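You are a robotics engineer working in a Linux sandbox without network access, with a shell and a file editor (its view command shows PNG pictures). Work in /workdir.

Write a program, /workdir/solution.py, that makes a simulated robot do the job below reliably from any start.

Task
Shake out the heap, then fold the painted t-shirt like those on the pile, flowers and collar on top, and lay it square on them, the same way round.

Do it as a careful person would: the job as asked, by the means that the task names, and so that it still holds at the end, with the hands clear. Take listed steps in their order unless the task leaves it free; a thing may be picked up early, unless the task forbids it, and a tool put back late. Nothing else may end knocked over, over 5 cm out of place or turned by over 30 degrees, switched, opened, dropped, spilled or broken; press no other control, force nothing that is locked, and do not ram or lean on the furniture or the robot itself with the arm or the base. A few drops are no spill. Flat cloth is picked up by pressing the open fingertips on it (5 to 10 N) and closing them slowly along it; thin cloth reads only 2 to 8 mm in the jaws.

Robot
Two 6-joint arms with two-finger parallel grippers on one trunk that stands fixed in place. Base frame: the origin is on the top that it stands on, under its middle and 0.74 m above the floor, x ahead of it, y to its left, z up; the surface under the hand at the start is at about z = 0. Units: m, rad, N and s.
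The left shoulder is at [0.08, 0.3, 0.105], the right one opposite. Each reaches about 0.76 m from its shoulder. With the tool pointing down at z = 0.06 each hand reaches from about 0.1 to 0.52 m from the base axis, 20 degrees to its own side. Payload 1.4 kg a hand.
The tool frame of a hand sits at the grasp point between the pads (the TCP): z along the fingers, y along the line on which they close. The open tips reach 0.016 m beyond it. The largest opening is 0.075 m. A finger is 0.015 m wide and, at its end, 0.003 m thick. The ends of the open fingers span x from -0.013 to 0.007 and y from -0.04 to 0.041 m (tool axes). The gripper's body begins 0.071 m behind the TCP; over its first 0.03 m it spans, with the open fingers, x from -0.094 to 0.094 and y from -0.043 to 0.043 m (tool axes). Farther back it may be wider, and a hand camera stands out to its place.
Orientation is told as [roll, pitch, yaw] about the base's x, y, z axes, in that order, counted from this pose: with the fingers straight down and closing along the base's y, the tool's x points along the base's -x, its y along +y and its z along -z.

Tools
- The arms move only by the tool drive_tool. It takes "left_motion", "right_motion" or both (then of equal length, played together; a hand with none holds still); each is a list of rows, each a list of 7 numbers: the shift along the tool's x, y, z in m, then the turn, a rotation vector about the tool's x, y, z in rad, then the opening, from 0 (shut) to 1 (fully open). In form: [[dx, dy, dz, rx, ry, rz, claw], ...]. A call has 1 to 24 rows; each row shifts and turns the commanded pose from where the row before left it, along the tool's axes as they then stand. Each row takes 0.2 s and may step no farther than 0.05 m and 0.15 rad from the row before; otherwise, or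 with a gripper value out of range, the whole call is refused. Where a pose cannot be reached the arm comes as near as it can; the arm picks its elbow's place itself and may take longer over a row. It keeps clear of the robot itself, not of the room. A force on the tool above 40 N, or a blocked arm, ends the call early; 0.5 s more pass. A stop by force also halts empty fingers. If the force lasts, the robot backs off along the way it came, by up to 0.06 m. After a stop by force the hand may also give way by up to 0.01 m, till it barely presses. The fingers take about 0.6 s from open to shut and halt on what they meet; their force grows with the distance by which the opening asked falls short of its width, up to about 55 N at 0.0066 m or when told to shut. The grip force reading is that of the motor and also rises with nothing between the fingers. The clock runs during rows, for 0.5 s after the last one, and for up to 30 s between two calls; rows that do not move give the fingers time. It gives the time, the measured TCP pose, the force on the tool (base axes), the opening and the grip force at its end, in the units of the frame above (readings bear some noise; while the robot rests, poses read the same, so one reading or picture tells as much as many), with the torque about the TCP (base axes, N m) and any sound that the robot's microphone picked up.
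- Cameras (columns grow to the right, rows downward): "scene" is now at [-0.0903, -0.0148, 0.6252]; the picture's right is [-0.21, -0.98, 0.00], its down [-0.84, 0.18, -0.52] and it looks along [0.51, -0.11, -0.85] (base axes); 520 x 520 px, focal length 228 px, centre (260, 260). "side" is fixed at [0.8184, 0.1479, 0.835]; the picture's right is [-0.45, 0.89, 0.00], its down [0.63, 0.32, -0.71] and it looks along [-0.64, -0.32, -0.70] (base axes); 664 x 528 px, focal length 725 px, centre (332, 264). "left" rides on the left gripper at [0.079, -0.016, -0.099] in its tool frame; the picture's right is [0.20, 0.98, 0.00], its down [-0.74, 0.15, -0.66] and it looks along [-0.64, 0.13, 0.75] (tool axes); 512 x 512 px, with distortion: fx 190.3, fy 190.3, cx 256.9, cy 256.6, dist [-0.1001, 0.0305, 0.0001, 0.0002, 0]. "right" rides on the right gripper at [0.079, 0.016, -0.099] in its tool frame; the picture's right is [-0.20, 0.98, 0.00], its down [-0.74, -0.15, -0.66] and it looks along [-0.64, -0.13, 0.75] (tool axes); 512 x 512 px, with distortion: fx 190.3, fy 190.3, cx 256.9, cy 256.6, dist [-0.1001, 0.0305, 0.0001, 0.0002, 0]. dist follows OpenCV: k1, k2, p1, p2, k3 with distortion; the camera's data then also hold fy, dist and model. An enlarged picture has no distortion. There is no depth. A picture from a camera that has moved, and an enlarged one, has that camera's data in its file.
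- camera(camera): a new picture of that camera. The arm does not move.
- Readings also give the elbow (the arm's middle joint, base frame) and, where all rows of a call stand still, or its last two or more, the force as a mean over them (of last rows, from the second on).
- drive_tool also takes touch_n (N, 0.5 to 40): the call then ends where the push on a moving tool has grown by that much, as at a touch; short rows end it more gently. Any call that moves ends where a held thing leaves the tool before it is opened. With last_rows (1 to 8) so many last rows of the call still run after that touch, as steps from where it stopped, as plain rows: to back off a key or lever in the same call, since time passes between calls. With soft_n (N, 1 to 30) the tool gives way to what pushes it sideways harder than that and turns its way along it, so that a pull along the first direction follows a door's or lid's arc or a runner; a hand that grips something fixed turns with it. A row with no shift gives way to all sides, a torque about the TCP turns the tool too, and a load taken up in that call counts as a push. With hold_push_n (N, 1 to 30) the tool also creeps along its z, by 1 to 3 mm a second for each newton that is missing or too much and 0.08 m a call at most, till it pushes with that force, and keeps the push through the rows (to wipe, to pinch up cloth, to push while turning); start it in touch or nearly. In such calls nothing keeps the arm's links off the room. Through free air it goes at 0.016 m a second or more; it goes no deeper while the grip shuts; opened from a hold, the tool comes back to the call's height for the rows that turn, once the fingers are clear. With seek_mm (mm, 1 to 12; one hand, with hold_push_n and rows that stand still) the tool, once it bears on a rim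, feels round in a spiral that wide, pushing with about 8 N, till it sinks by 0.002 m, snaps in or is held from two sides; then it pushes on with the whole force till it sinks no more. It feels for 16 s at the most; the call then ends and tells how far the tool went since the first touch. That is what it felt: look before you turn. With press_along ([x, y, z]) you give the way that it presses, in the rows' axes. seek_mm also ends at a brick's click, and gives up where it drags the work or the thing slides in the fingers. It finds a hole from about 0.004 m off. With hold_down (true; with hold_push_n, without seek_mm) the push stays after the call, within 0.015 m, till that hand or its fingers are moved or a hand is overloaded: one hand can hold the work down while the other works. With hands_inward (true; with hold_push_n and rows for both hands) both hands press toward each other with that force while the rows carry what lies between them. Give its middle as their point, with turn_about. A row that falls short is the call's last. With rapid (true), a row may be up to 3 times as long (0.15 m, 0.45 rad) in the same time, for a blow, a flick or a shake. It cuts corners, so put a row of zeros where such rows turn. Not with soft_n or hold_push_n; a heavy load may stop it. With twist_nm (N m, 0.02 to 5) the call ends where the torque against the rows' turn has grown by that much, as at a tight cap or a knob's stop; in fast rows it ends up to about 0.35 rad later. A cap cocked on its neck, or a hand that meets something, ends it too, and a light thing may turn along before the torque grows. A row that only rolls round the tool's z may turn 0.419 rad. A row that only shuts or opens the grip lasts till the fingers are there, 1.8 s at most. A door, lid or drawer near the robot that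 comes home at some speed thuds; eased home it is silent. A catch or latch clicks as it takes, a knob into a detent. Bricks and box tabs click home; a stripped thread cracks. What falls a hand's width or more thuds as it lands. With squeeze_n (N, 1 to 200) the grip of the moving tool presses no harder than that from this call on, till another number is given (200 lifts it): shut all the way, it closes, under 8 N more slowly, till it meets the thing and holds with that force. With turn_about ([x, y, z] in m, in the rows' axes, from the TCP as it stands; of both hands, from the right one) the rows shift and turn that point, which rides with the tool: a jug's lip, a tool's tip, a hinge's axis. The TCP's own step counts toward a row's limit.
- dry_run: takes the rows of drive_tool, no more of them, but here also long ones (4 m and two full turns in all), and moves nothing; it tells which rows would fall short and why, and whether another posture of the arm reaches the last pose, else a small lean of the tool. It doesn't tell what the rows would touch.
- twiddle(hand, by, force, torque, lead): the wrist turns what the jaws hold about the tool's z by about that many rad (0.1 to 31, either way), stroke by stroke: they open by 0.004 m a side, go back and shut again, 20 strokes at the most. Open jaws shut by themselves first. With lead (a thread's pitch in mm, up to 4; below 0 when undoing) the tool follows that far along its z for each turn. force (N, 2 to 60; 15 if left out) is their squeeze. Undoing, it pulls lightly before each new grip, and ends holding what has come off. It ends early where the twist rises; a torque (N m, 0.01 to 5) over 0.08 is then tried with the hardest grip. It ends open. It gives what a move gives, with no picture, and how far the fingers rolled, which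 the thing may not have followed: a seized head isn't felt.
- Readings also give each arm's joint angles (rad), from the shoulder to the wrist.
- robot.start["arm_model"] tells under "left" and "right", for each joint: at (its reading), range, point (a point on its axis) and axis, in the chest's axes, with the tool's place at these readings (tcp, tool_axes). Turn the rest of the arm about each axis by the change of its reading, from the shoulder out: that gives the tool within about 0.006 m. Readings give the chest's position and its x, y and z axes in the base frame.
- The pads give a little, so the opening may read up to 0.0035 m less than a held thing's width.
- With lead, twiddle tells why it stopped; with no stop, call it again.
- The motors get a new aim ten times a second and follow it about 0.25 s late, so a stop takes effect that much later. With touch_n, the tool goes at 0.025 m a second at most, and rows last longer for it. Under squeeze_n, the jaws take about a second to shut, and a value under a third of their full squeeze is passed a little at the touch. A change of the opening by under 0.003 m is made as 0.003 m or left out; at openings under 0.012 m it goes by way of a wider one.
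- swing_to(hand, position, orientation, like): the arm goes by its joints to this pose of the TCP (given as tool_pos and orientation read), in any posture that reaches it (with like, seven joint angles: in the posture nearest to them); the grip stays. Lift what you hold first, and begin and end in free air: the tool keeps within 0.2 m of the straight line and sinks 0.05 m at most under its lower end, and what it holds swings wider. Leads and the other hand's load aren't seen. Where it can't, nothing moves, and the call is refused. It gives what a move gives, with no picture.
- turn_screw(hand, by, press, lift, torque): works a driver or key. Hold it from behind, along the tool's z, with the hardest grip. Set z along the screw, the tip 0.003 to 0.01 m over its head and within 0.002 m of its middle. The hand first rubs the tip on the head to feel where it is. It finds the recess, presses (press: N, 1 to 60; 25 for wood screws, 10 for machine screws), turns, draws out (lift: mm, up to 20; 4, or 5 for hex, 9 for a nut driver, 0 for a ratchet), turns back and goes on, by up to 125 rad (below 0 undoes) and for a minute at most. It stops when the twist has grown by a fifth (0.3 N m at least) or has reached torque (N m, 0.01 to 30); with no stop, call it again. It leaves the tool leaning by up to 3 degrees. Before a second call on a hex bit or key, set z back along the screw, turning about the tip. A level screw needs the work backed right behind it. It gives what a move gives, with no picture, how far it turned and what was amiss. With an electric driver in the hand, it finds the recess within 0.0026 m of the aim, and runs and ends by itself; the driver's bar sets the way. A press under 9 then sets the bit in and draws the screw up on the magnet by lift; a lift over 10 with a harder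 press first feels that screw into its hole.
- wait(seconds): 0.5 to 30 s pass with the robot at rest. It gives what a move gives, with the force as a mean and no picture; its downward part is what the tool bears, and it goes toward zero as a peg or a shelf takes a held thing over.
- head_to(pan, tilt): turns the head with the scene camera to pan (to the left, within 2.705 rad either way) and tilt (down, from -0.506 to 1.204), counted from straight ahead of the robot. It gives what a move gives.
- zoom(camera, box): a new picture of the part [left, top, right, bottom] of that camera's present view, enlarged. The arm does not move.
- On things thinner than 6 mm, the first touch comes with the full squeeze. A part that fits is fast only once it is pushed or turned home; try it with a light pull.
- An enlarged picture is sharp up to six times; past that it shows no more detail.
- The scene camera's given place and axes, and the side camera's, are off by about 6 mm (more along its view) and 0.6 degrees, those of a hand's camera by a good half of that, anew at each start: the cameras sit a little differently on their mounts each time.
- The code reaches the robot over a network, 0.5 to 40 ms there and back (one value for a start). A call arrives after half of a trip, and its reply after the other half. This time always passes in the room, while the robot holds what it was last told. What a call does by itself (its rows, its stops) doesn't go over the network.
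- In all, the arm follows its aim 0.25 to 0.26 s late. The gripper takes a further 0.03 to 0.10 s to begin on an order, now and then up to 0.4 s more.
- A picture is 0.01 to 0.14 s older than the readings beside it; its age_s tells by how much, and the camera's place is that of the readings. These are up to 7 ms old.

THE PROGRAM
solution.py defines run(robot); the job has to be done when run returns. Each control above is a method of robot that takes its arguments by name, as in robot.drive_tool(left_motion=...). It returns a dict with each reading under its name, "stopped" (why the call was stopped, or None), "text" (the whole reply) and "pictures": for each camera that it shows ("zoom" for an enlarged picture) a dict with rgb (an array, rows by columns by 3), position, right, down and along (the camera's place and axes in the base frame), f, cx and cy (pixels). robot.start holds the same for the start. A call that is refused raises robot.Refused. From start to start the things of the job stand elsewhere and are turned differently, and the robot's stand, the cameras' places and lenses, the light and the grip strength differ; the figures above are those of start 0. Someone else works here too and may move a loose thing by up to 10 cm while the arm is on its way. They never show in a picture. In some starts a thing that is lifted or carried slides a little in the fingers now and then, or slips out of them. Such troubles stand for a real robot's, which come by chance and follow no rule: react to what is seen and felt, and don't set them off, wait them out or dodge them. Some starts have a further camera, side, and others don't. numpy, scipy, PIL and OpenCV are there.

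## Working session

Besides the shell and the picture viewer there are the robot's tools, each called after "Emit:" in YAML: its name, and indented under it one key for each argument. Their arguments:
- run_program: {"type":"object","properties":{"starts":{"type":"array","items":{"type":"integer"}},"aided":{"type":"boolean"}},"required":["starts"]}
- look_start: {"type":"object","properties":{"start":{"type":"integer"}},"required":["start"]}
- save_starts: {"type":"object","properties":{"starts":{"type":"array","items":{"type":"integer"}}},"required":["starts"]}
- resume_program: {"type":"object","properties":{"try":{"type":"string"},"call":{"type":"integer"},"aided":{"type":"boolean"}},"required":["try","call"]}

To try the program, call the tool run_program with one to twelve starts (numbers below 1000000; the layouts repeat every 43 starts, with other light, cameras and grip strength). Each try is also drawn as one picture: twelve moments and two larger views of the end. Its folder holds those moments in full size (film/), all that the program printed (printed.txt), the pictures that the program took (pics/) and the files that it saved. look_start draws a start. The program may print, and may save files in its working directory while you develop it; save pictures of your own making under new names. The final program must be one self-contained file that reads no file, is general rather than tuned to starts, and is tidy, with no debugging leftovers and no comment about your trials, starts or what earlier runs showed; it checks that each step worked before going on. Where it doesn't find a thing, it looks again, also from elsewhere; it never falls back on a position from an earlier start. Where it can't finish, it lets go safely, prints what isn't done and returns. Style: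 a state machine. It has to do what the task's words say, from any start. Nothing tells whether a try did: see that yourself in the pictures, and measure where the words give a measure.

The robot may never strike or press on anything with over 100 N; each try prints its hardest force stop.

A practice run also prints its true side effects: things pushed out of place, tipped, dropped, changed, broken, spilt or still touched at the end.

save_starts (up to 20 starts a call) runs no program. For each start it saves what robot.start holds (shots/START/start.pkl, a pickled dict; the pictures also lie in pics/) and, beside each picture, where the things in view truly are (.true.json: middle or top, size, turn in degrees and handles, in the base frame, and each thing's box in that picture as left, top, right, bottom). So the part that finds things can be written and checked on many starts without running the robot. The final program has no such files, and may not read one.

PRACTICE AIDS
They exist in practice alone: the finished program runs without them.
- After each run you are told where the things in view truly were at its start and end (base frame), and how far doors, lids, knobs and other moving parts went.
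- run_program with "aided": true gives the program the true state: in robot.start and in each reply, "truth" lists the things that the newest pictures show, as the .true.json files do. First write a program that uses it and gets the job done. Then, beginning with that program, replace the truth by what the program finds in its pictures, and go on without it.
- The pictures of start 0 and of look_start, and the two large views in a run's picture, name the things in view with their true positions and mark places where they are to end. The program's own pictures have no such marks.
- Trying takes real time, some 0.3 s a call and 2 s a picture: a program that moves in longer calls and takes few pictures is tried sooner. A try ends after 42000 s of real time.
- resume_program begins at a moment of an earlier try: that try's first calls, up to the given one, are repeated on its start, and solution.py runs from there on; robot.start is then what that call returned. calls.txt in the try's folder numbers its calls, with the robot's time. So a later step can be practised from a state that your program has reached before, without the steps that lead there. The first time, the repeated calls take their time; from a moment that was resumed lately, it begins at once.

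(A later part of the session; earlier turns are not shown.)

```bash
cd /workdir/dev; cat e3.py e5.py sm.sh st.py z.py t39.py; ls ../runs | tail -30; ./sm.sh ../runs/098_start{1,3,7,16}
```

```text
def _mark(im,g,lie):
    P=lambda c:np.round(g.cell(c)[...,::-1]).astype(np.int32)
    for p in P(lie.placed(lie.fit,lie.RIM)): cv2.circle(im,tuple(p.tolist()),1,(255,255,0),-1)
def _plain(o,skip): return {k:v for k,v in vars(o).items() if k not in skip}
class Dev(Job):
    def __init__(s,robot):
        s.robot=robot;super().__init__(robot);s.state='start'
    @classmethod
    def resumed(cls,robot,run,pkl):
        c=pickle.load(open(f'/workdir/runs/{run}/cal.pkl','rb'));d=pickle.load(open(f'/workdir/runs/{run}/{pkl}.pkl','rb'));pickle.dump(c,open('cal.pkl','wb'))
        def init(e,robot):
            e.robot=robot;e.error,e.table_blue,e.whole=c['err'],c['tb'],c['whole'];r=c['room'];e.room=Room(r['normals'],r['offsets'],r['walled'])
            if not c.get('v2'): e.error=(e.error.reshape(2,3)@camera_axes(e.whole)).ravel()
        Eye.__init__=init
        if 'arms' in d: robot.start=dict(d['arms']['reply'])
        s=cls(robot);robot.n=d['n'];s.arms.error=c['aerr'];s.pile=Pile.__new__(Pile);vars(s.pile).update(d['pile']);s.pile.eye=s.eye;s.room.pile=s.pile;s.pile.covered=False
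        if 'arms' in d: vars(s.arms).update(d['arms']);vars(s).update(d['job'])
        else:
            for h in HANDS: s.arms.rests[h]=s.arms.pose(h);s.arms.jaw[h]=0.04
        if 'gauge' in c: s.gauge=Gauge.__new__(Gauge);vars(s.gauge).update(c['gauge'],eye=s.eye,pile=s.pile)
        return s
    def regauge(s):
        if not s.gauge:
            s.gauge=Gauge(s.eye,s.pile);c=pickle.load(open('cal.pkl','rb'));c['gauge']=_plain(s.gauge,['eye','pile']);pickle.dump(c,open('cal.pkl','wb'))
    def relief(s,pts,yellow):
        G=Grid((-0.16,0.16),(-0.16,0.16),0.002);o=np.argsort(pts[:,2]);k=np.round(G.cell(pts[o])).astype(int).clip(0,G.shape[0]-1)
        h=np.zeros(G.shape);h[k[:,0],k[:,1]]=pts[o,2];h=np.where(h>0,h,cv2.dilate(h,np.ones((3,3))))
        im=cv2.applyColorMap(((h-0.02)/0.09*255).clip(0,255).astype('u1'),cv2.COLORMAP_TURBO)[...,::-1]*(h>0)[...,None]
        y=k[yellow[o]];im[y[:,0],y[:,1]]=255;im=cv2.resize(im,None,fx=3,fy=3,interpolation=0)
        Q=lambda c:np.round(3*G.cell((np.array(c)[...,:2]-s.pile.middle)@s.pile.axes)[...,::-1]+1).astype('i4');t=s.robot.shirt()
        if t:
            T=sorted([x for x in s.robot.truth if x['name'].startswith('folded')],key=lambda x:-x['centre'][2])[0]
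            cv2.polylines(im,[Q(np.array(T['centre'][:2])+spun(np.array([[1,1],[1,-1],[-1,-1],[-1,1]])*[.0945,.1145],np.radians(np.array(T['yaw']))))],True,(255,255,255),1)
            for q in t['corners']+[t['neck']]: cv2.circle(im,Q(q).tolist(),4,(255,0,255),-1)
            for q in t['own_corners']: cv2.circle(im,Q(q).tolist(),4,(0,0,0),1)
        keep('relief',im);pickle.dump((pts,yellow,s.robot.truth,_plain(s.pile,['eye']),s.G),open(f'k{_count[0]:03d}_relief.pkl','wb'))
    def look(s):
        g=super().look();t=s.robot.shirt()
        im=g.view.rgb.copy();P=lambda c:tuple(s.grid.cell(c)[::-1].astype(int).tolist())
        for c,d,_ in g.corners: cv2.circle(im,P(c),7,(255,0,255),1)
        cv2.drawContours(im,cv2.findContours(s.pile.mask(s.grid).astype('u1'),0,1)[0],-1,(0,255,0),1)
        txt=''
        if s.state=='judge' and s.grid.area(g.mask)>0.05:
            lie=Lie(g);_mark(im,s.grid,lie);txt=f'{lie.misfit*1000:.1f}'
        if t:
            for i,c in enumerate(t['own_corners']+[t['neck']]): cv2.circle(im,P(c),3,[(255,0,0),(255,0,0),(0,255,0),(0,255,0),(255,255,255)][i],-1)
            print('TRUTH',t['own_corners'],t['neck'],t['lies_open'],t['top_z'])
        print('LOOK',s.state,txt,'area',round(s.grid.area(g.mask),3),'pile',s.pile.middle,round(np.degrees(s.pile.angle)))
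        im=im[70:440,110:530].copy();cv2.putText(im,f's{START} {txt}',(290,16),0,0.55,(200,0,0),2)
        s.save(im,g.view.picture)
        return g
    def save(s,im,pic):
        keep(s.state,im,dict(pic=pic,truth=s.robot.truth,pile=_plain(s.pile,['eye']),n=s.robot.n,
            arms=dict(_plain(s.arms,['robot','room','reach']),reply={k:v for k,v in s.arms.reply.items() if k!='pictures'}),job={k:v for k,v in vars(s).items() if k in('collar','folds','holds','holding','tugs')}))
    def survey(s):
        out=super().survey();eye,arms=s.eye,s.arms
        pickle.dump(dict(err=eye.error,aerr=arms.error,tb=eye.table_blue,room=_plain(eye.room,['pile']),whole=eye.whole,pile=_plain(s.pile,['eye']),v2=True,gauge=_plain(s.gauge,['eye','pile'])),open('cal.pkl','wb'))
        return out
    def site(s,*a):
        t=time.process_time();o=super().site(*a);print('SITE',list(a[0]),o[0].origin,np.degrees(o[0].angle).round(),round(o[1],2),'cpu',round(time.process_time()-t,2));return o
    def snap(s,name='hang'):
        keep(name,s.robot.camera(camera='scene')['pictures']['scene']['rgb'][:400,60:460])
    def shake(s,*a):
        super().shake(*a)
        if len(s.holding)==2 and SNAP: s.snap()
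    def tauten(s,g,*a):
        o=super().tauten(g,*a);print('SPAN',round(o+norm(g['left'][0]-g['right'][0]),3),[attitude(h,*g[h][:2]).round(1).tolist() for h in HANDS],'w',[s.arms.width(h) for h in HANDS]);return o
    def judge(s):
        o=super().judge()
        if s.folds>=2: b=s.box;print('BOX',b.frame.origin,np.degrees(b.frame.angle).round(),np.round([2*b.width,2*b.length,b.fill,b.bulge],3))
        return o
    def hanging(s):
        p=np.mean([s.arms.pose(h)[0] for h in s.holding],0)
        keep('carry',s.eye.close_up([p+[x,y,z] for x in(-.15,.15) for y in(-.15,.15) for z in(0.03,-0.3)])['rgb'])
    def inspect(s):
        s.arms.park();pic=s.eye.view(s.pile.middle,0.22).picture;t=s.robot.shirt()
        if t:
            P=sorted([x for x in s.robot.truth if x['name'].startswith('folded')],key=lambda x:-x['centre'][2])[0];A=turn(2,np.radians(P['yaw']))[:2,:2]
            o=lambda c:(1000*np.r_[(np.array(c[:2])-P['centre'][:2])@A,c[2]]).round().astype(int).tolist()
            print('FINAL',t);print('OWN corners',[o(c) for c in t['corners']],'neck',o(t['neck']),'hem,cuffs',[o(c) for c in t['own_corners']],'top',t['top_z'],'est',o([*s.pile.middle,0]))
        s.save(pic['rgb'],pic);G=s.gauge.pictures();s.gauge.pictures=lambda:G;m=s.gauge.measure();del s.gauge.pictures;s.G=G;s.relief(*m);s.gauge.measure=lambda:m
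        try: o=super().inspect()
        finally: del s.gauge.measure
        v=s.verdict;print('CHECK off',(v.offsets*1000).round(),'bulge',(v.bulges*1000).round(),np.round(list(v.measures.values()),1),'OK' if o is None else 'REDO')
        return o
    def pinch(s,grips,*a,**k):
        print('PINCH',{h:(p[:2],attitude(h,p,R).round(2)) for h,(p,R) in grips.items()});super().pinch(grips,*a,**k)
        if s.state in CAMS: s.cams()
    def best_course(s,*a):
        o=super().best_course(*a)
        if s.state=='fold_half':
            A=turn(2,s.box.frame.angle)
            for h,g in o[1].items():
                R=o[2][-3][h][1];print('  LANDING',h,'x',round(s.box.frame.own(g.point)[0],3),'closing',(g.axes[:,1]@A).round(2),'collar dir',(R@g.axes.T@A[:,1]@A).round(2),'fingers',(R[:,2]@A).round(2))
        return o
    def cams(s):
        keep('cams',np.hstack([s.robot.camera(camera=h)['pictures'][h]['rgb'][100:400,160:360] for h in HANDS]))
    def release(s,*h,**k):
        if s.state in CAMS: s.cams()
        super().release(*h,**k)
_plan,_best,_play=Arms.plan,Arms.choose,Arms.play
_faults=[]
def _logged(s,legs,*a):
    out=_plan(s,legs,*a);_faults.append((round(float(out[2]),3),{h:w[-1][0].round(2) for h,w in out[0].items()}))
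    return out
def _moved(s,routes,**k):
    _faults.clear()
    try: return _best(s,routes,**k)
    finally:
        if _faults[-1][0]>0.004: print('  faults',[f for f,_ in _faults],_faults[0][1])
def _played(s,ways,*a):
    _play(s,ways,*a);print('  [lag',*[(1000*(s.aim(h)[0]-s.pose(h)[0])).round() for h in ways],'tip',*[s.pose(h)[0] for h in ways],0)
Arms.plan,Arms.choose,Arms.play=_logged,_moved,_played
SNAP=True;CAMS=()
def drive(job,state,steps,until=()):
    import traceback
    for _ in range(steps):
        if state is None or state.__name__ in until: break
        job.state=state.__name__;print('STATE',job.state,'call',job.robot.n,'t',job.robot.clock,'wall',round(time.time()-job.robot.t0))
        try: state=state()
        except Setback as e:
            print('SETBACK',e);job.failed.append(state);state=job.recover if job.failed.count(state)<8 else None
        except Exception:
            print(traceback.format_exc());break
        if time.time()-job.robot.t0>WALL and job.state=='judge' and state.__name__ not in LATE: break
WALL=6000;LATE=('fold_half','stack','inspect')
RUN=int((re.findall(r'(\d+)_start',os.getcwd()) or [0])[-1])
SNAP=False;WALL=4500
class X(Dev):
    def judge(s):
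        o=super().judge()
        if s.folds>1 and o!=s.inspect: keep('top',s.eye.view(s.sight.middle,0.24 if s.folds<3 else 0.17).picture['rgb'])
        return o
    def shot(s):
        p=np.mean([s.arms.pose(h)[0] for h in HANDS],0);P=[at(p[:2]+[x,y],z) for x in(-.2,.2) for y in(-.22,.18) for z in(0,0.1)]
        keep('carry',s.eye.close_up(P)['rgb'])
    def stack(s):
        def move(*legs):
            if len(legs)<5: return Arms.move(s.arms,*legs)
            for part in(legs[:-2],legs[-2:]): Arms.move(s.arms,*part);s.shot()
        s.arms.move=move
        try: return super().stack()
        finally: del s.arms.move
def run(robot):
    job=X(Spy(robot))
    drive(job,job.survey,70,until=('take_off',))
#!/bin/bash
# one line per run
for d in "$@"; do echo "== $(basename $d)"; grep -E '^(STATE|SETBACK|LOOK judge|BOX|OWN|Trace|SPAN|KEEP.*judge|NOT|CHECK)' $d/log.txt | sed -E 's/ call.*//; s/^STATE //; s/LOOK judge ([0-9.]*) area ([0-9.]*).*/[\1]/; s/^SPAN ([0-9.]*).*/sp\1/; s/^KEEP k0*([0-9]*)_judge ([0-9]*)/k\1@\2/' | grep -v '^judge' | tr '\n' ' '; echo; done
"""Load a kept state into a Job on the stand-in: j=state('059_start0/k005_judge')"""
import sys,os,pickle,numpy as np,builtins
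from fake import Fake
os.makedirs('/tmp/000_start0',exist_ok=True);_d=os.getcwd();os.chdir('/tmp/000_start0');sys.path.insert(0,'/workdir')
import solution as S
from solution import *
os.chdir(_d);S.print=print=builtins.print;S.keep=lambda *a:None
def state(name,cls=None):
    run,pk=name.split('/');st=int(run.split('start')[1]);k=pickle.load(open(f'/workdir/runs/{name}.pkl','rb'))
    r=Fake(st);r.o=dict(k['arms']['reply']);r.o['truth']=k['truth'];r.start=dict(r.o);r.truth=k['truth'];r.n=0;r.clock=0
    r.shirt=lambda:None
    c=pickle.load(open(f'/workdir/runs/{run}/cal.pkl','rb'));r.zoom=lambda **_:dict(pictures={'zoom':k['pic']},text='');r.pic=c['whole']
    os.chdir('/tmp/000_start0');j=(cls or S.Dev).resumed(r,run,pk);os.chdir(_d);j.true=next((t for t in k['truth'] or [] if t['name'].startswith('painted t')),None)
    return j
"""usage: z.py cols size files  (pkl -> close-up of the shirt, jpg as it is)"""
import sys,pickle,cv2,numpy as np
from mont import mont
ims=[]
for f in sys.argv[3:]:
    if not f.endswith('.pkl'): ims.append(f);continue
    d=pickle.load(open(f,'rb'));im=d['pic']['rgb'][...,::-1]
    b=cv2.morphologyEx((im[...,0].astype(int)-im[...,2]>45).astype('u1'),cv2.MORPH_OPEN,np.ones((3,3)))
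    n,l,st,c=cv2.connectedComponentsWithStats(b);x,y,w,h,_=st[1+st[1:,4].argmax()];r=max(w,h)//2+12;cx,cy=x+w//2,y+h//2
    im=im[max(cy-r,0):cy+r,max(cx-r,0):cx+r]
    im=np.ascontiguousarray(np.clip(im*1.35,0,255).astype('u1'));cv2.putText(im,f.split('/')[-2].replace('start','s')+' '+f.split('/')[-1][1:4],(3,12),0,r/500+0.1,(0,0,255),1)
    ims.append(im)
mont(ims,'m.png',int(sys.argv[1]),int(sys.argv[2]))
"""dry-run states from kept looks: t39.py name..."""
from st import *
import traceback
Arms.play=S._play
for n in sys.argv[1:]:
    j=state(n);print('=====',n);f=j.judge
    try:
        for i in range(3):
            j.state=f.__name__;print('STATE',j.state);f=f()
            if i==0: print('misfit',round(j.lie.misfit*1000,1))
            if f.__name__ in('judge','inspect'): break
    except Setback as e: print('SETBACK',e)
091_start16
091_start17
091_start20
091_start22
091_start24
091_start5
091_start6
091_start7
091_start8
091_start9
092_start1
093_start9
094_start1
095_start1
096_start9
097_start17
097_start19
097_start2
097_start24
097_start29
097_start4
097_start8
098_start0
098_start1
098_start11
098_start16
098_start18
098_start3
098_start32
098_start7
== 098_start1
survey [] k1@86 take_corner shake_out lay_across sp0.434 [9.9] k3@108 take_corner shake_out lay_across sp0.5 [11.3] k5@131 take_corner shake_out lay_across sp0.495 [2.9] k7@154 spread rehang take_corner shake_out lay_across sp0.396 [11.0] k9@175 take_corner shake_out lay_across sp0.483 [11.3] k11@198 take_corner shake_out lay_across sp0.451 [8.8] k13@220 
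== 098_start3
survey [] k1@74 take_corner shake_out lay_across sp0.444 [6.5] k3@97 spread rehang take_corner shake_out lay_across sp0.443 [8.2] k5@119 take_corner shake_out lay_across sp0.395 [6.0] k7@141 spread sp0.126 [7.3] k8@152 spread rehang take_corner shake_out lay_across sp0.449 [9.2] k10@174 take_corner shake_out lay_across sp0.5 [3.6] k12@196 
== 098_start7
survey [] k1@90 take_corner shake_out lay_across sp0.491 [6.6] k3@113 spread rehang lay_across sp0.499 [5.2] k4@127 spread sp0.411 [4.0] k5@141 spread rehang take_corner shake_out lay_across sp0.5 [10.7] k7@163 take_corner shake_out lay_across sp0.5 [12.5] k9@186 take_corner shake_out lay_across sp0.5 [11.5] k11@209 
== 098_start16
survey [] k1@90 take_corner shake_out lay_across sp0.437 [9.3] k3@113 take_corner shake_out lay_across sp0.461 [4.2] k5@136 spread sp0.362 [10.8] k6@147 take_corner shake_out lay_across sp0.464 [11.2] k8@170 take_corner shake_out lay_across sp0.425 [13.6] k10@192 take_corner shake_out lay_across sp0.497 [4.0] k12@215 spread sp0.4 [1.8] k13@228 
```

```bash
cd /workdir/dev; ./sm.sh ../runs/08[5-9]_start* ../runs/09[0-8]_start* | sed -E 's/take_corner shake_out lay_across/R/g; s/ k[0-9]+@[0-9]+//g' | cut -c1-420
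```

```text
== 085_start17
[1.8] fold_side [5.3] BOX [ 0.257 -0.044] 13.0 [0.19  0.424 0.953] fold_half [] BOX [ 0.283 -0.168] -169.0 [0.192 0.208 0.962] stack inspect OWN corners [[-81, -120, 58], [97, -120, 61], [98, 86, 46], [-88, 77, 50]] neck [11, 57, 55] hem,cuffs [[-22, 74, 54], [41, 83, 50], [74, -18, 52], [-95, -32, 38]] top 0.088 est [-1, 0, 0] 
== 086_start1
[1.6] fold_side [6.3] BOX [0.265 0.002] -152.0 [0.173 0.425 0.96 ] fold_half [] BOX [0.203 0.13 ] 17.0 [0.182 0.197 0.966] stack inspect OWN corners [[-38, -179, 61], [71, -116, 41], [49, 72, 44], [-89, 4, 44]] neck [-14, -127, 90] hem,cuffs [[-12, 11, 57], [-22, 40, 52], [60, -9, 53], [-72, -146, 58]] top 0.129 est [-2, -6, 0] 
== 087_start5
[1.1] fold_side [5.8] BOX [0.261 0.025] -148.0 [0.177 0.426 0.936] fold_half [] BOX [0.191 0.155] 8.0 [0.185 0.174 0.893] 
== 088_start11
survey [] R sp0.42 [11.3] R sp0.5 [2.0] spread rehang R sp0.491 [2.0] spread rehang lay_across sp0.5 [5.5] spread sp0.359 [7.6] R sp0.5 [6.4] spread rehang R sp0.487 [2.3] 
== 088_start16
survey [] R sp0.433 [7.6] R sp0.45 [6.0] spread rehang R sp0.475 [11.3] R sp0.491 [2.7] spread rehang lay_across sp0.5 [3.8] spread sp0.418 [1.5] fold_side [5.5] BOX [ 0.273 -0.007] 16.0 [0.186 0.422 0.937] 
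== 088_start18
survey [] R sp0.439 [11.2] R sp0.408 [2.5] spread rehang R sp0.448 [12.7] R sp0.448 [9.5] R sp0.5 [2.6] spread rehang R sp0.442 [10.9] 
== 088_start2
survey [] R sp0.3 [11.1] R sp0.5 [6.6] spread rehang R sp0.5 [4.2] spread rehang lay_across SETBACK a hand fell short recover [6.0] spread rehang R sp0.5 [2.5] spread sp0.4 [14.9] R sp0.5 [8.2] 
== 088_start23
survey [] R sp0.488 [1.1] inspect OWN corners [[-29, -64, 60], [264, -92, 7], [319, 238, 16], [-128, 112, 3]] neck [20, -73, 43] hem,cuffs [[147, 42, 2], [310, 226, 2], [253, -96, 11], [-121, 85, 3]] top 0.06 est [-6, 5, 0] CHECK off [ 82.  45. -23. -21.] bulge [40. 38. 25. 14.] [4.1 2.7 2.5 0.  0.4 inf] REDO take_off shake_out lay_across sp0.345 [7.2] spread rehang lay_across sp0.457 [5.4] spread rehang R sp0.5 [2.1
== 088_start9
survey [] R sp0.425 [3.0] spread rehang lay_across sp0.49 [4.6] spread sp0.4 [1.6] fold_side [5.2] BOX [0.305 0.016] 36.0 [0.189 0.427 0.931] fold_half [] BOX [ 0.408 -0.118] -149.0 [0.207 0.222 0.944] stack inspect OWN corners [[119, -99, 52], [89, 83, 66], [-143, 28, 2], [-75, -123, 50]] neck [-3, 89, 43] hem,cuffs [[-143, 28, 2], [8, 51, 48], [40, 22, 60], [-90, -16, 48]] top 0.088 est [-3, -4, 0] CHECK off [ 23. 
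== 089_start0
survey [] R sp0.439 [10.6] R sp0.5 [1.9] spread sp0.387 [3.2] spread sp0.4 [1.7] fold_side [5.1] BOX [ 0.283 -0.008] 16.0 [0.193 0.426 0.952 0.002] fold_half [] BOX [ 0.332 -0.173] -162.0 [0.199 0.23  0.929 0.003] stack inspect OWN corners [[-77, -113, 54], [109, -94, 43], [119, 81, 42], [-85, 99, 54]] neck [7, 103, 43] hem,cuffs [[-40, 52, 50], [41, 77, 49], [79, 37, 60], [-58, 38, 55]] top 0.082 est [-2, 10, 0] CHE
== 089_start10
survey [] R sp0.42 [12.8] R sp0.416 [8.4] R sp0.477 SETBACK a hand fell short recover SETBACK a hand fell short recover SETBACK a hand fell short recover SETBACK a hand fell short recover SETBACK a hand fell short recover SETBACK a hand fell short recover SETBACK a hand fell short recover SETBACK a hand fell short 
== 089_start11
survey [] R sp0.462 [4.3] spread rehang lay_across sp0.5 [3.5] spread sp0.371 [6.1] spread rehang R sp0.491 [7.2] spread rehang R sp0.5 [3.3] spread rehang SETBACK a hand holds no cloth recover [3.8] spread rehang SETBACK a hand holds no cloth recover [4.0] spread rehang SETBACK a hand holds no cloth recover [4.2] spread sp0.388 [13.9] R sp0.466 [6.0] spread sp0.393 [4.6] 
== 089_start12
survey [] R sp0.425 [2.8] spread sp0.4 [4.0] fold_side [6.0] BOX [0.277 0.049] 29.0 [0.185 0.423 0.912 0.002] fold_half [] BOX [ 0.372 -0.114] -129.0 [0.17  0.198 0.922 0.014] take_corner shake_out SETBACK the shirt's tail is out of reach recover [] take_corner shake_out SETBACK the shirt's tail is out of reach recover [] R sp0.472 [4.9] spread rehang R sp0.486 [16.3] R sp0.488 [5.5] spread rehang R sp0.491 [3.1] 
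== 089_start14
survey [] R sp0.478 [8.6] R sp0.419 [9.7] R sp0.447 [13.8] R sp0.426 [4.6] spread rehang lay_across sp0.5 [5.4] spread sp0.397 [1.6] fold_side [5.4] BOX [0.282 0.055] 30.0 [0.188 0.423 0.946 0.001] fold_half [] BOX [ 0.377 -0.105] -145.0 [0.194 0.236 0.86  0.007] stack inspect OWN corners [[-85, -122, 53], [99, -112, 51], [86, 99, 60], [-101, 65, 56]] neck [-19, 89, 43] hem,cuffs [[-56, 61, 53], [9, 64, 51], [18, 24,
== 089_start18
survey [] R sp0.4 [8.7] R sp0.5 [1.7] spread sp0.419 [2.9] spread sp0.4 [1.4] fold_side [5.8] BOX [ 0.263 -0.048] 13.0 [0.185 0.425 0.956 0.002] fold_half [] BOX [ 0.29  -0.219] -154.0 [0.191 0.204 0.938 0.012] R sp0.33 [11.0] R sp0.5 [1.7] spread sp0.397 [4.9] spread sp0.4 [1.2] spread sp0.4 [1.3] 
== 089_start19
survey [] take_corner shake_out SETBACK the shirt's tail is out of reach recover [] R sp0.5 [3.1] spread rehang lay_across sp0.5 [4.4] spread sp0.406 [2.0] spread sp0.396 [1.4] fold_side [5.4] BOX [ 0.28  -0.011] 17.0 [0.187 0.427 0.951 0.002] fold_half [] BOX [ 0.324 -0.167] -162.0 [0.189 0.219 0.92  0.019] stack inspect OWN corners [[-83, -102, 59], [97, -136, 60], [148, 32, 33], [-34, 91, 67]] neck [65, 72, 44] he
== 089_start2
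survey [] R sp0.472 [4.7] spread sp0.393 [1.9] fold_side [5.2] BOX [ 0.271 -0.024] 23.0 [0.188 0.424 0.958 0.002] fold_half SETBACK the arms have no clear way recover SETBACK the arms have no clear way recover SETBACK the arms have no clear way recover SETBACK the arms have no clear way recover SETBACK the arms have no clear way recover SETBACK the arms have no clear way recover SETBACK the arms have no clear way rec
== 089_start21
survey [] R sp0.261 [13.0] R sp0.439 [8.2] spread rehang lay_across sp0.415 [9.6] spread rehang R sp0.485 [3.1] spread rehang lay_across sp0.5 [3.9] spread sp0.4 [5.9] spread sp0.42 [1.4] spread sp0.415 [1.9] spread sp0.419 [1.9] fold_side [5.7] BOX [0.303 0.02 ] 20.0 [0.192 0.427 0.914 0.013] fold_half [] BOX [ 0.365 -0.147] -153.0 [0.178 0.207 0.944 0.01 ] stack inspect OWN corners [[82, -120, 55], [136, 43, 39], [
== 089_start23
survey [] R sp0.464 [3.1] spread rehang lay_across sp0.5 [3.4] spread sp0.386 [1.6] spread sp0.366 [1.7] fold_side [5.0] BOX [0.265 0.003] 6.0 [0.187 0.42  0.951 0.002] fold_half [] BOX [ 0.28  -0.146] -182.0 [0.196 0.192 0.944 0.019] R sp0.347 [9.4] R sp0.5 SETBACK stopped in row 6 (right hand): the arm was blocked (forearm on something outside); the commanded pose is now the measured one recover [3.7] spread rehang
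== 089_start3
survey [] R sp0.465 [9.4] R sp0.484 [1.7] spread rehang SETBACK a hand fell short recover [1.7] spread rehang SETBACK a hand fell short recover [1.7] spread rehang SETBACK a hand fell short recover [1.7] spread R sp0.5 [3.5] spread sp0.38 [1.7] fold_side [5.5] BOX [0.297 0.025] 21.0 [0.182 0.423 0.942 0.002] fold_half [] BOX [ 0.365 -0.152] -154.0 [0.183 0.205 0.917 0.004] stack SETBACK there is no way onto the pile 
== 089_start4
survey [] R sp0.322 [12.8] R sp0.5 [3.5] spread sp0.335 [6.2] spread sp0.414 [7.8] spread rehang R sp0.499 [9.5] R sp0.5 [2.3] spread rehang R sp0.5 [3.5] spread rehang R sp0.48 [10.3] 
== 090_start0

== 090_start10

== 090_start11

== 090_start13

== 090_start15

== 090_start16

== 090_start2

== 090_start20

== 090_start23

== 090_start32

== 090_start7

== 090_start9

== 091_start1
survey [] R sp0.426 [13.3] R sp0.5 [1.8] spread sp0.394 [2.0] spread sp0.399 [2.3] fold_side [5.6] BOX [ 0.248 -0.032] 15.0 [0.191 0.424 0.946 0.003] fold_half [] BOX [ 0.286 -0.192] -149.0 [0.183 0.182 0.952 0.014] 
== 091_start13
survey [] R sp0.445 [4.3] spread rehang R sp0.487 [5.0] spread rehang lay_across sp0.5 [2.8] spread sp0.347 [10.1] R sp0.474 [5.3] 
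== 091_start16
survey [] R sp0.438 [3.5] spread rehang R sp0.475 [5.9] spread rehang lay_across sp0.5 [3.6] spread sp0.42 [1.2] fold_side [5.8] BOX [0.27 0.  ] 17.0 [0.178 0.421 0.96  0.001] fold_half [] BOX [ 0.317 -0.166] -161.0 [0.18  0.218 0.862 0.005] stack inspect OWN corners [[-79, -112, 58], [69, -121, 66], [125, 55, 48], [-60, 95, 62]] neck [39, 78, 43] hem,cuffs [[-10, 53, 52], [44, 42, 49], [45, -7, 65], [-17, 20, 51]] t
== 091_start17
survey [] R sp0.427 [4.8] spread rehang R sp0.445 [13.7] R sp0.5 [12.8] R sp0.5 [7.7] 
== 091_start20
survey [] R sp0.4 [11.1] R sp0.488 [11.9] R sp0.495 [5.5] spread SETBACK the hands have no room for the next move recover [5.5] spread SETBACK the hands have no room for the next move recover [5.5] spread SETBACK the hands have no room for the next move recover [5.5] rehang R sp0.5 [14.2] 
== 091_start22
survey [] R sp0.461 [3.0] spread rehang R sp0.46 [3.3] spread rehang lay_across sp0.472 [4.7] spread sp0.399 [2.0] 
== 091_start24
survey [] R sp0.452 [4.3] spread sp0.384 [9.9] R sp0.424 [10.2] take_corner SETBACK the arms have no clear way recover [10.2] R sp0.476 [4.4] 
== 091_start5
survey [] R sp0.445 [4.6] spread rehang R sp0.5 [2.0] spread sp0.389 [7.1] spread sp0.42 [2.1] spread sp0.41 [3.3] 
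== 091_start6
survey [] R sp0.426 [8.7] R sp0.5 [8.5] R SETBACK the arms have no clear way recover [8.3] 
== 091_start7
survey [] R sp0.479 [1.8] spread rehang lay_across sp0.5 [4.6] spread sp0.388 [6.0] spread rehang R sp0.5 [1.7] spread sp0.4 [1.6] 
== 091_start8
survey [] take_corner shake_out SETBACK a hand holds no cloth recover [] R sp0.393 [] take_corner SETBACK a hand holds no cloth recover [] R sp0.447 [14.2] R sp0.426 [5.8] 
== 091_start9
survey [] R sp0.409 [4.8] spread rehang R sp0.5 [3.3] spread sp0.4 [1.9] fold_side [5.7] BOX [ 0.258 -0.032] 27.0 [0.182 0.423 0.947 0.001] fold_half [] BOX [ 0.345 -0.183] -150.0 [0.182 0.212 0.895 0.005] stack SETBACK the arms have no clear way recover [] BOX [ 0.345 -0.183] -150.0 [0.182 0.212 0.894 0.005] stack inspect OWN corners [[81, -94, 53], [87, 90, 65], [-108, 75, 50], [-83, -107, 54]] neck [-15, 93, 50] h
== 092_start1
[5.5] BOX [ 0.248 -0.032] 15.0 [0.191 0.424 0.945 0.003] fold_half [] BOX [ 0.297 -0.218] -170.0 [0.194 0.221 0.922 0.021] 
== 093_start9
[5.7] BOX [ 0.258 -0.032] 27.0 [0.182 0.423 0.947 0.001] fold_half [] BOX [ 0.338 -0.204] -155.0 [0.182 0.231 0.868 0.004] 
== 094_start1
[5.5] BOX [ 0.248 -0.032] 15.0 [0.191 0.423 0.947 0.003] fold_half [] BOX [ 0.296 -0.209] -170.0 [0.193 0.217 0.854 0.002] stack inspect OWN corners [[-73, -117, 63], [104, -113, 51], [94, 89, 53], [-66, 87, 67]] neck [42, 84, 43] hem,cuffs [[-85, 55, 52], [40, 65, 58], [79, 11, 69], [-10, 30, 46]] top 0.089 est [4, -1, 0] CHECK flanks [[-95.0, 122.0], [-87.0, 105.0]] off [ 20. -22.  -0.   6.] bulge [13. 13.  8.  3.]
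== 095_start1
[5.5] BOX [ 0.248 -0.032] 15.0 [0.191 0.423 0.947 0.003] fold_half [] BOX [ 0.3   -0.227] -175.0 [0.193 0.23  0.826 0.003] stack inspect OWN corners [[-53, -109, 51], [113, -104, 53], [131, 72, 44], [-74, 101, 71]] neck [27, 111, 43] hem,cuffs [[-59, 62, 51], [97, 62, 47], [82, 44, 69], [1, 48, 46]] top 0.089 est [4, -1, 0] CHECK flanks [[-88.0, 130.0], [-80.0, 115.0]] off [27. -8. -5. -2.] bulge [15. 14.  3.  5.] [ 
== 096_start9
[5.6] BOX [ 0.258 -0.032] 27.0 [0.182 0.423 0.947 0.001] fold_half [] BOX [ 0.374 -0.234] -143.0 [0.179 0.237 0.84  0.007] stack inspect OWN corners [[101, -87, 48], [74, 158, 36], [-123, 119, 30], [-80, -106, 56]] neck [-36, 129, 7] hem,cuffs [[-38, 44, 57], [86, 33, 59], [35, 93, 55], [-52, 59, 42]] top 0.078 est [3, 4, 0] CHECK flanks [[-102.0, 89.0], [-93.0, 100.0]] off [ 9. 19. 11. -6.] bulge [17. 20. 10.  5.] [
== 097_start17
survey [] R sp0.438 [7.3] spread rehang R sp0.449 [2.3] spread rehang lay_across sp0.5 [3.8] spread sp0.4 [2.2] spread sp0.415 [2.4] fold_side [4.8] BOX [ 0.249 -0.008] 11.0 [0.194 0.427 0.924 0.013] fold_half [] BOX [ 0.285 -0.215] -172.0 [0.183 0.21  0.82  0.006] stack inspect OWN corners [[74, -113, 66], [138, 94, 9], [-67, 143, 71], [-89, -104, 49]] neck [4, 137, 20] hem,cuffs [[-37, 21, 55], [30, 24, 48], [74, 1
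== 097_start19
survey [] take_corner shake_out SETBACK the shirt's tail is out of reach recover [] take_corner shake_out SETBACK the shirt's tail is out of reach recover [] R sp0.419 [10.9] R sp0.489 [] R sp0.497 [4.9] spread rehang R sp0.5 [10.5] R sp0.5 [2.0] spread rehang lay_across sp0.5 [3.5] 
== 097_start2
survey [] R sp0.263 [] R sp0.478 [2.1] spread sp0.407 [1.8] spread sp0.415 [1.4] fold_side [5.4] BOX [0.279 0.001] 21.0 [0.18  0.429 0.948 0.002] fold_half [] BOX [ 0.36  -0.208] -132.0 [0.176 0.217 0.913 0.025] stack inspect OWN corners [[73, -108, 65], [79, 136, 48], [-99, 124, 49], [-89, -112, 71]] neck [19, 124, 27] hem,cuffs [[-28, 3, 53], [11, 17, 56], [19, 42, 52], [-66, 113, 45]] top 0.092 est [6, 7, 0] CHECK
== 097_start24
survey [] R sp0.46 [4.0] spread rehang lay_across sp0.249 [3.6] spread rehang R sp0.5 [2.3] spread sp0.396 [1.8] spread sp0.389 [1.8] fold_side [5.6] BOX [0.288 0.02 ] 28.0 [0.187 0.427 0.938 0.002] fold_half [] BOX [ 0.382 -0.154] -153.0 [0.187 0.229 0.855 0.004] stack inspect OWN corners [[-88, -110, 64], [89, -91, 53], [92, 112, 54], [-100, 110, 53]] neck [-12, 120, 41] hem,cuffs [[-41, 43, 53], [40, 40, 46], [33,
== 097_start29
survey [] R sp0.475 [8.5] R sp0.487 [13.3] R sp0.404 [13.0] R sp0.254 [11.1] R sp0.5 [1.6] spread sp0.4 [6.7] spread sp0.42 [1.4] fold_side [5.2] BOX [0.27  0.016] 16.0 [0.184 0.428 0.937 0.005] fold_half [] BOX [ 0.344 -0.201] -134.0 [0.173 0.203 0.937 0.033] stack inspect OWN corners [[85, -109, 72], [88, 144, 27], [-104, 125, 49], [-72, -118, 60]] neck [6, 137, 5] hem,cuffs [[-4, -34, 49], [45, -16, 46], [11, 68, 
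== 097_start4
survey [] R sp0.431 [4.6] spread sp0.394 [1.6] spread sp0.4 [1.5] fold_side [5.4] BOX [0.269 0.01 ] 17.0 [0.208 0.425 0.912 0.004] fold_half [] BOX [ 0.321 -0.184] -162.0 [0.187 0.238 0.915 0.017] stack inspect OWN corners [[-86, -101, 48], [93, -108, 50], [107, 101, 52], [-79, 120, 54]] neck [3, 124, 36] hem,cuffs [[-18, 53, 49], [39, 46, 48], [75, 48, 63], [-96, 29, 39]] top 0.079 est [8, 3, 0] CHECK flanks [[-78.0
== 097_start8
survey [] R sp0.44 [3.2] spread sp0.42 [1.4] spread sp0.4 [1.2] fold_side [5.4] BOX [0.265 0.012] 14.0 [0.186 0.426 0.95  0.004] fold_half [] BOX [ 0.336 -0.207] -152.0 [0.181 0.235 0.887 0.011] stack inspect OWN corners [[-93, -103, 58], [87, -109, 55], [94, 123, 58], [-89, 126, 45]] neck [10, 124, 21] hem,cuffs [[-15, 22, 51], [30, 28, 53], [46, 57, 53], [-53, 92, 50]] top 0.078 est [-1, -3, 0] CHECK flanks [[-85.0
== 098_start0
survey [] R sp0.436 [8.8] R sp0.5 [3.0] spread sp0.394 [2.2] spread sp0.397 [1.5] fold_side [4.9] BOX [ 0.28  -0.019] 10.0 [0.198 0.421 0.956 0.002] fold_half [] BOX [ 0.321 -0.22 ] -173.0 [0.201 0.23  0.903 0.02 ] stack inspect OWN corners [[-81, -110, 59], [108, -83, 56], [103, 108, 36], [-134, 87, 42]] neck [-29, 123, 31] hem,cuffs [[-84, 56, 51], [10, 57, 48], [25, 71, 54], [-62, 44, 51]] top 0.081 est [2, 6, 0] 
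== 098_start1
survey [] R sp0.434 [9.9] R sp0.5 [11.3] R sp0.495 [2.9] spread rehang R sp0.396 [11.0] R sp0.483 [11.3] R sp0.451 [8.8] 
== 098_start11
survey [] R sp0.427 [8.3] R sp0.5 [5.9] spread 
== 098_start16
survey [] R sp0.437 [9.3] R sp0.461 [4.2] spread sp0.362 [10.8] R sp0.464 [11.2] R sp0.425 [13.6] R sp0.497 [4.0] spread sp0.4 [1.8] 
== 098_start18
survey [] R sp0.434 [4.2] spread rehang R sp0.5 [2.3] spread sp0.409 [1.4] spread sp0.386 [1.5] fold_side [6.0] BOX [ 0.257 -0.007] 13.0 [0.177 0.421 0.956 0.004] fold_half [] BOX [ 0.295 -0.216] -138.0 [0.171 0.215 0.908 0.017] stack Traceback (most recent 
== 098_start3
survey [] R sp0.444 [6.5] spread rehang R sp0.443 [8.2] R sp0.395 [6.0] spread sp0.126 [7.3] spread rehang R sp0.449 [9.2] R sp0.5 [3.6] 
== 098_start32
survey [] R sp0.408 [12.5] R sp0.49 [2.4] spread sp0.35 [8.6] spread rehang R sp0.473 [3.0] spread sp0.4 [1.7] fold_side [5.4] BOX [ 0.266 -0.013] 14.0 [0.188 0.421 0.961 0.003] fold_half [] BOX [ 0.312 -0.203] -170.0 [0.184 0.218 0.939 0.013] stack inspect OWN corners [[100, -104, 50], [101, 100, 34], [-80, 120, 58], [-83, -112, 52]] neck [9, 122, 38] hem,cuffs [[-55, 26, 50], [46, 30, 53], [39, 41, 67], [-74, 72, 4
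== 098_start7
survey [] R sp0.491 [6.6] spread rehang lay_across sp0.499 [5.2] spread sp0.411 [4.0] spread rehang R sp0.5 [10.7] R sp0.5 [12.5] R sp0.5 [11.5] 
```

```bash
cd /workdir/dev; cat hook.py; sed -n 1,80p ../runs/098_start7/log.txt | cut -c1-220
```

```text
# ================================================================ development hooks
import builtins, os, re, time, pickle
np.set_printoptions(precision=3, suppress=True, linewidth=220)
_log = open('log.txt', 'w', buffering=1)
def print(*a, **k): builtins.print(*a, file=_log, **k)
START = int(re.findall(r'start(\d+)', os.getcwd())[-1])
class Spy:
    def __init__(s, robot):
        s._r = robot; s.start = robot.start; s.Refused = robot.Refused; s.n = 0; s.clock = 0; s.truth = robot.start.get('truth'); s.t0 = time.time()
    def __getattr__(s, name):
        def call(**k):
            t = time.time(); out = getattr(s._r, name)(**k); s.n += 1
            if out.get('truth'): s.truth = out['truth']
            if 'clock' in out:
                extra = [l for l in out['text'].split('\n') if not l.startswith(('left_', 'right_', 'chest', 'clock', 'head', 'stops so')) and 'joints allow' not in l]
                hs = [h for h in HANDS if h + '_motion' in k]
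                print(f'  [{s.n} {name} wall {time.time()-t:.0f} dt {out["clock"]-s.clock:.1f} t {out["clock"]}]', *[f'{h[0].upper()} {out[h+"_tool_pos"]} F{out[h+"_wrist_force"]} w {out[h+"_grip_width"]}' for h in hs], *(['!!', extra] if extra else []))
                s.clock = out['clock']
            return out
        return call
    def shirt(s):
        return next((t for t in s.truth or [] if t['name'].startswith('painted t')), None)
_count = [0]
def keep(name, im, obj=None):
    _count[0] += 1
    f = f'k{_count[0]:03d}_{name}'
    print('KEEP', f, obj['n'] if obj else '')
    cv2.imwrite(f + '.jpg', im[..., ::-1], [cv2.IMWRITE_JPEG_QUALITY, 92])
    if obj: pickle.dump(obj, open(f + '.pkl', 'wb'))
  [1 head_to wall 2 dt 2.0 t 2.0]
  [3 head_to wall 3 dt 3.2 t 5.2]
  [5 head_to wall 2 dt 2.2 t 7.4]
STATE survey call 6 t 7.4 wall 12
  [8 drive_tool wall 1 dt 3.8 t 11.2] L [0.3159, 0.3001, 0.1793] F[1.0, -0.5, 1.9] w 0.075 R [0.3463, -0.3866, 0.1164] F[2.7, -0.8, 1.0] w 0.075
  [lag [ 1. -0. -3.] [-1. -2. -0.] tip [0.319 0.3   0.163] [ 0.347 -0.387  0.1  ] 0
  [12 drive_tool wall 1 dt 2.5 t 13.7] L [0.3722, 0.1186, 0.06] F[0.3, -1.2, 1.0] w 0.0
  [lag [-1.  0. -4.] tip [0.371 0.12  0.044] 0
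  [14 drive_tool wall 2 dt 2.2 t 15.9] L [0.3728, 0.1183, 0.0153] F[1.6, -1.7, 9.4] w 0.0
  [lag [ -1.   1. -16.] tip [ 0.371  0.119 -0.001] 0
  [16 drive_tool wall 2 dt 2.0 t 17.9] L [0.2006, 0.258, 0.057] F[-0.8, -0.4, 1.3] w 0.0
  [lag [-0. -1. -2.] tip [0.195 0.261 0.042] 0
  [18 drive_tool wall 2 dt 2.0 t 19.9] L [0.2067, 0.2547, 0.0129] F[0.3, -1.2, 11.2] w 0.0
  [lag [  1.  -1. -12.] tip [ 0.201  0.257 -0.002] 0
  [20 drive_tool wall 2 dt 2.4 t 22.3] L [0.5082, 0.0519, 0.0601] F[-8.4, 5.1, -2.0] w 0.0
  [lag [-0. -1. -4.] tip [0.51  0.051 0.044] 0
  [22 drive_tool wall 2 dt 2.4 t 24.7] L [0.5028, 0.0535, 0.0207] F[3.5, -1.8, 9.1] w 0.0
  [lag [ -2.   2. -29.] tip [0.505 0.052 0.005] 0
  [24 drive_tool wall 2 dt 2.2 t 26.9] L [0.3031, 0.2231, 0.0585] F[0.4, -0.7, 1.1] w 0.0
  [lag [-1.  1. -2.] tip [0.301 0.224 0.042] 0
  [26 drive_tool wall 2 dt 2.0 t 28.9] L [0.303, 0.2231, 0.0152] F[0.7, -1.8, 11.4] w 0.0
  [lag [ -1.   1. -12.] tip [ 0.301  0.224 -0.001] 0
  [28 drive_tool wall 2 dt 1.9 t 30.8] L [0.2334, 0.1543, 0.0586] F[-1.5, 0.5, 1.1] w 0.0
  [lag [-2.  0. -3.] tip [0.232 0.155 0.043] 0
  [30 drive_tool wall 2 dt 1.9 t 32.7] L [0.2328, 0.1542, 0.0171] F[0.4, -0.7, 11.7] w 0.0
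  [lag [ -0.   1. -14.] tip [0.231 0.155 0.001] 0
  [32 drive_tool wall 2 dt 1.9 t 34.6] L [0.2674, 0.295, 0.0576] F[-0.7, -1.0, 0.8] w 0.0
  [lag [-1. -0. -2.] tip [0.266 0.295 0.042] 0
  [34 drive_tool wall 2 dt 2.0 t 36.6] L [0.269, 0.2953, 0.0156] F[0.4, -0.3, 10.4] w 0.0
  [lag [ -2.  -0. -12.] tip [ 0.267  0.295 -0.   ] 0
  [36 drive_tool wall 2 dt 2.2 t 38.8] L [0.4503, 0.0802, 0.0583] F[-4.3, 2.4, 0.0] w 0.0
  [lag [-9.  4. -2.] tip [0.449 0.081 0.042] 0
  [38 drive_tool wall 2 dt 2.2 t 41.0] L [0.4422, 0.0829, 0.0153] F[5.3, -3.2, 10.8] w 0.0
  [lag [ -1.   1. -19.] tip [ 0.44   0.084 -0.001] 0
  [39 drive_tool wall 1 dt 1.7 t 42.7] L [0.3189, 0.2997, 0.1784] F[2.7, -1.4, 1.8] w 0.0
  [lag [-2.  0. -3.] tip [0.322 0.3   0.163] 0
  [41 drive_tool wall 2 dt 2.7 t 45.4] R [0.4435, -0.0511, 0.0584] F[-2.6, -1.1, -0.2] w 0.0
  [lag [-3. -3. -2.] tip [ 0.443 -0.052  0.042] 0
  [43 drive_tool wall 2 dt 2.2 t 47.6] R [0.4381, -0.0531, 0.0165] F[4.4, 3.0, 7.0] w 0.0
  [lag [  1.  -2. -21.] tip [ 0.437 -0.054  0.   ] 0
  [45 drive_tool wall 2 dt 2.1 t 49.7] R [0.2041, -0.2989, 0.054] F[1.3, -0.1, 0.9] w 0.0
  [lag [-2. -0.  0.] tip [ 0.197 -0.3    0.04 ] 0
  [47 drive_tool wall 2 dt 2.2 t 51.9] R [0.2102, -0.2983, 0.0121] F[0.8, 0.5, 12.5] w 0.0
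  [lag [  1.   1. -13.] tip [ 0.203 -0.299 -0.003] 0
  [49 drive_tool wall 1 dt 1.2 t 53.1] R [0.3357, -0.1964, 0.0547] F[-3.6, -2.7, -0.8] w 0.0
  [lag [1. 2. 1.] tip [ 0.334 -0.197  0.039] 0
  [51 drive_tool wall 2 dt 2.0 t 55.1] R [0.338, -0.1932, 0.0184] F[-0.8, -0.9, 8.5] w 0.0
  [lag [ -1.  -1. -17.] tip [ 0.336 -0.194  0.002] 0
  [53 drive_tool wall 2 dt 1.9 t 57.0] R [0.3014, -0.2984, 0.0582] F[-2.9, -0.9, 0.1] w 0.0
  [lag [ 0. -1. -2.] tip [ 0.3   -0.299  0.042] 0
  [55 drive_tool wall 2 dt 2.0 t 59.0] R [0.3021, -0.2987, 0.0152] F[-0.4, 0.4, 11.3] w 0.0
  [lag [ -1.   1. -12.] tip [ 0.3   -0.3   -0.001] 0
  [57 drive_tool wall 2 dt 1.9 t 60.9] R [0.2351, -0.2272, 0.0567] F[1.2, 0.2, 0.7] w 0.0
  [lag [-1. -1. -1.] tip [ 0.231 -0.229  0.041] 0
  [59 drive_tool wall 2 dt 2.0 t 62.9] R [0.2384, -0.2257, 0.0139] F[1.4, 0.2, 10.7] w 0.0
  [lag [ -0.  -1. -11.] tip [ 0.235 -0.227 -0.002] 0
  [61 drive_tool wall 2 dt 2.3 t 65.2] R [0.5096, -0.0919, 0.0589] F[5.4, 2.4, 0.9] w 0.0
  [lag [-1.  1. -3.] tip [ 0.511 -0.091  0.043] 0
  [63 drive_tool wall 2 dt 2.2 t 67.4] R [0.5044, -0.094, 0.0193] F[3.3, 1.1, 9.4] w 0.0
  [lag [ -2.   1. -26.] tip [ 0.506 -0.093  0.003] 0
  [65 drive_tool wall 2 dt 2.2 t 69.6] R [0.2681, -0.2644, 0.0567] F[0.2, 0.7, 1.3] w 0.0
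  [lag [-1. -0. -1.] tip [ 0.266 -0.265  0.041] 0
  [67 drive_tool wall 2 dt 2.0 t 71.6] R [0.2706, -0.264, 0.0148] F[1.5, 0.2, 12.6] w 0.0
  [lag [ -1.  -0. -11.] tip [ 0.268 -0.264 -0.001] 0
  [69 drive_tool wall 1 dt 1.6 t 73.2] R [0.3038, -0.2299, 0.0567] F[0.2, -0.5, 1.1] w 0.0
  [lag [-2.  0. -1.] tip [ 0.302 -0.23   0.041] 0
  [71 drive_tool wall 2 dt 2.0 t 75.2] R [0.3032, -0.2297, 0.015] F[0.9, 0.0, 11.6] w 0.0
  [lag [ -1.   0. -12.] tip [ 0.301 -0.23  -0.001] 0
  [73 drive_tool wall 1 dt 1.6 t 76.8] R [0.3385, -0.2654, 0.0588] F[0.0, -0.2, 1.5] w 0.0
  [lag [-2.  1. -3.] tip [ 0.337 -0.266  0.043] 0
  [75 drive_tool wall 2 dt 2.0 t 78.8] R [0.3384, -0.2654, 0.0146] F[2.2, 0.7, 9.2] w 0.0
  [lag [ -1.   1. -12.] tip [ 0.337 -0.266 -0.001] 0
  [76 drive_tool wall 1 dt 1.4 t 80.2] R [0.3448, -0.3867, 0.1142] F[0.0, 0.1, 0.4] w 0.0
  [lag [ 1. -2.  2.] tip [ 0.346 -0.387  0.098] 0
  [79 head_to wall 2 dt 2.8 t 83.0]
  [82 head_to wall 1 dt 1.7 t 84.7]
  [85 head_to wall 2 dt 2.1 t 86.8]
  [88 head_to wall 1 dt 1.4 t 88.2]
STATE judge call 89 t 88.2 wall 126
TRUTH [[0.245, -0.003, 0.001], [0.27, -0.056, 0.001], [0.286, -0.092, 0.002], [0.216, 0.075, 0.001]] [0.234, -0.114, 0.003] 0.24 0.077
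```

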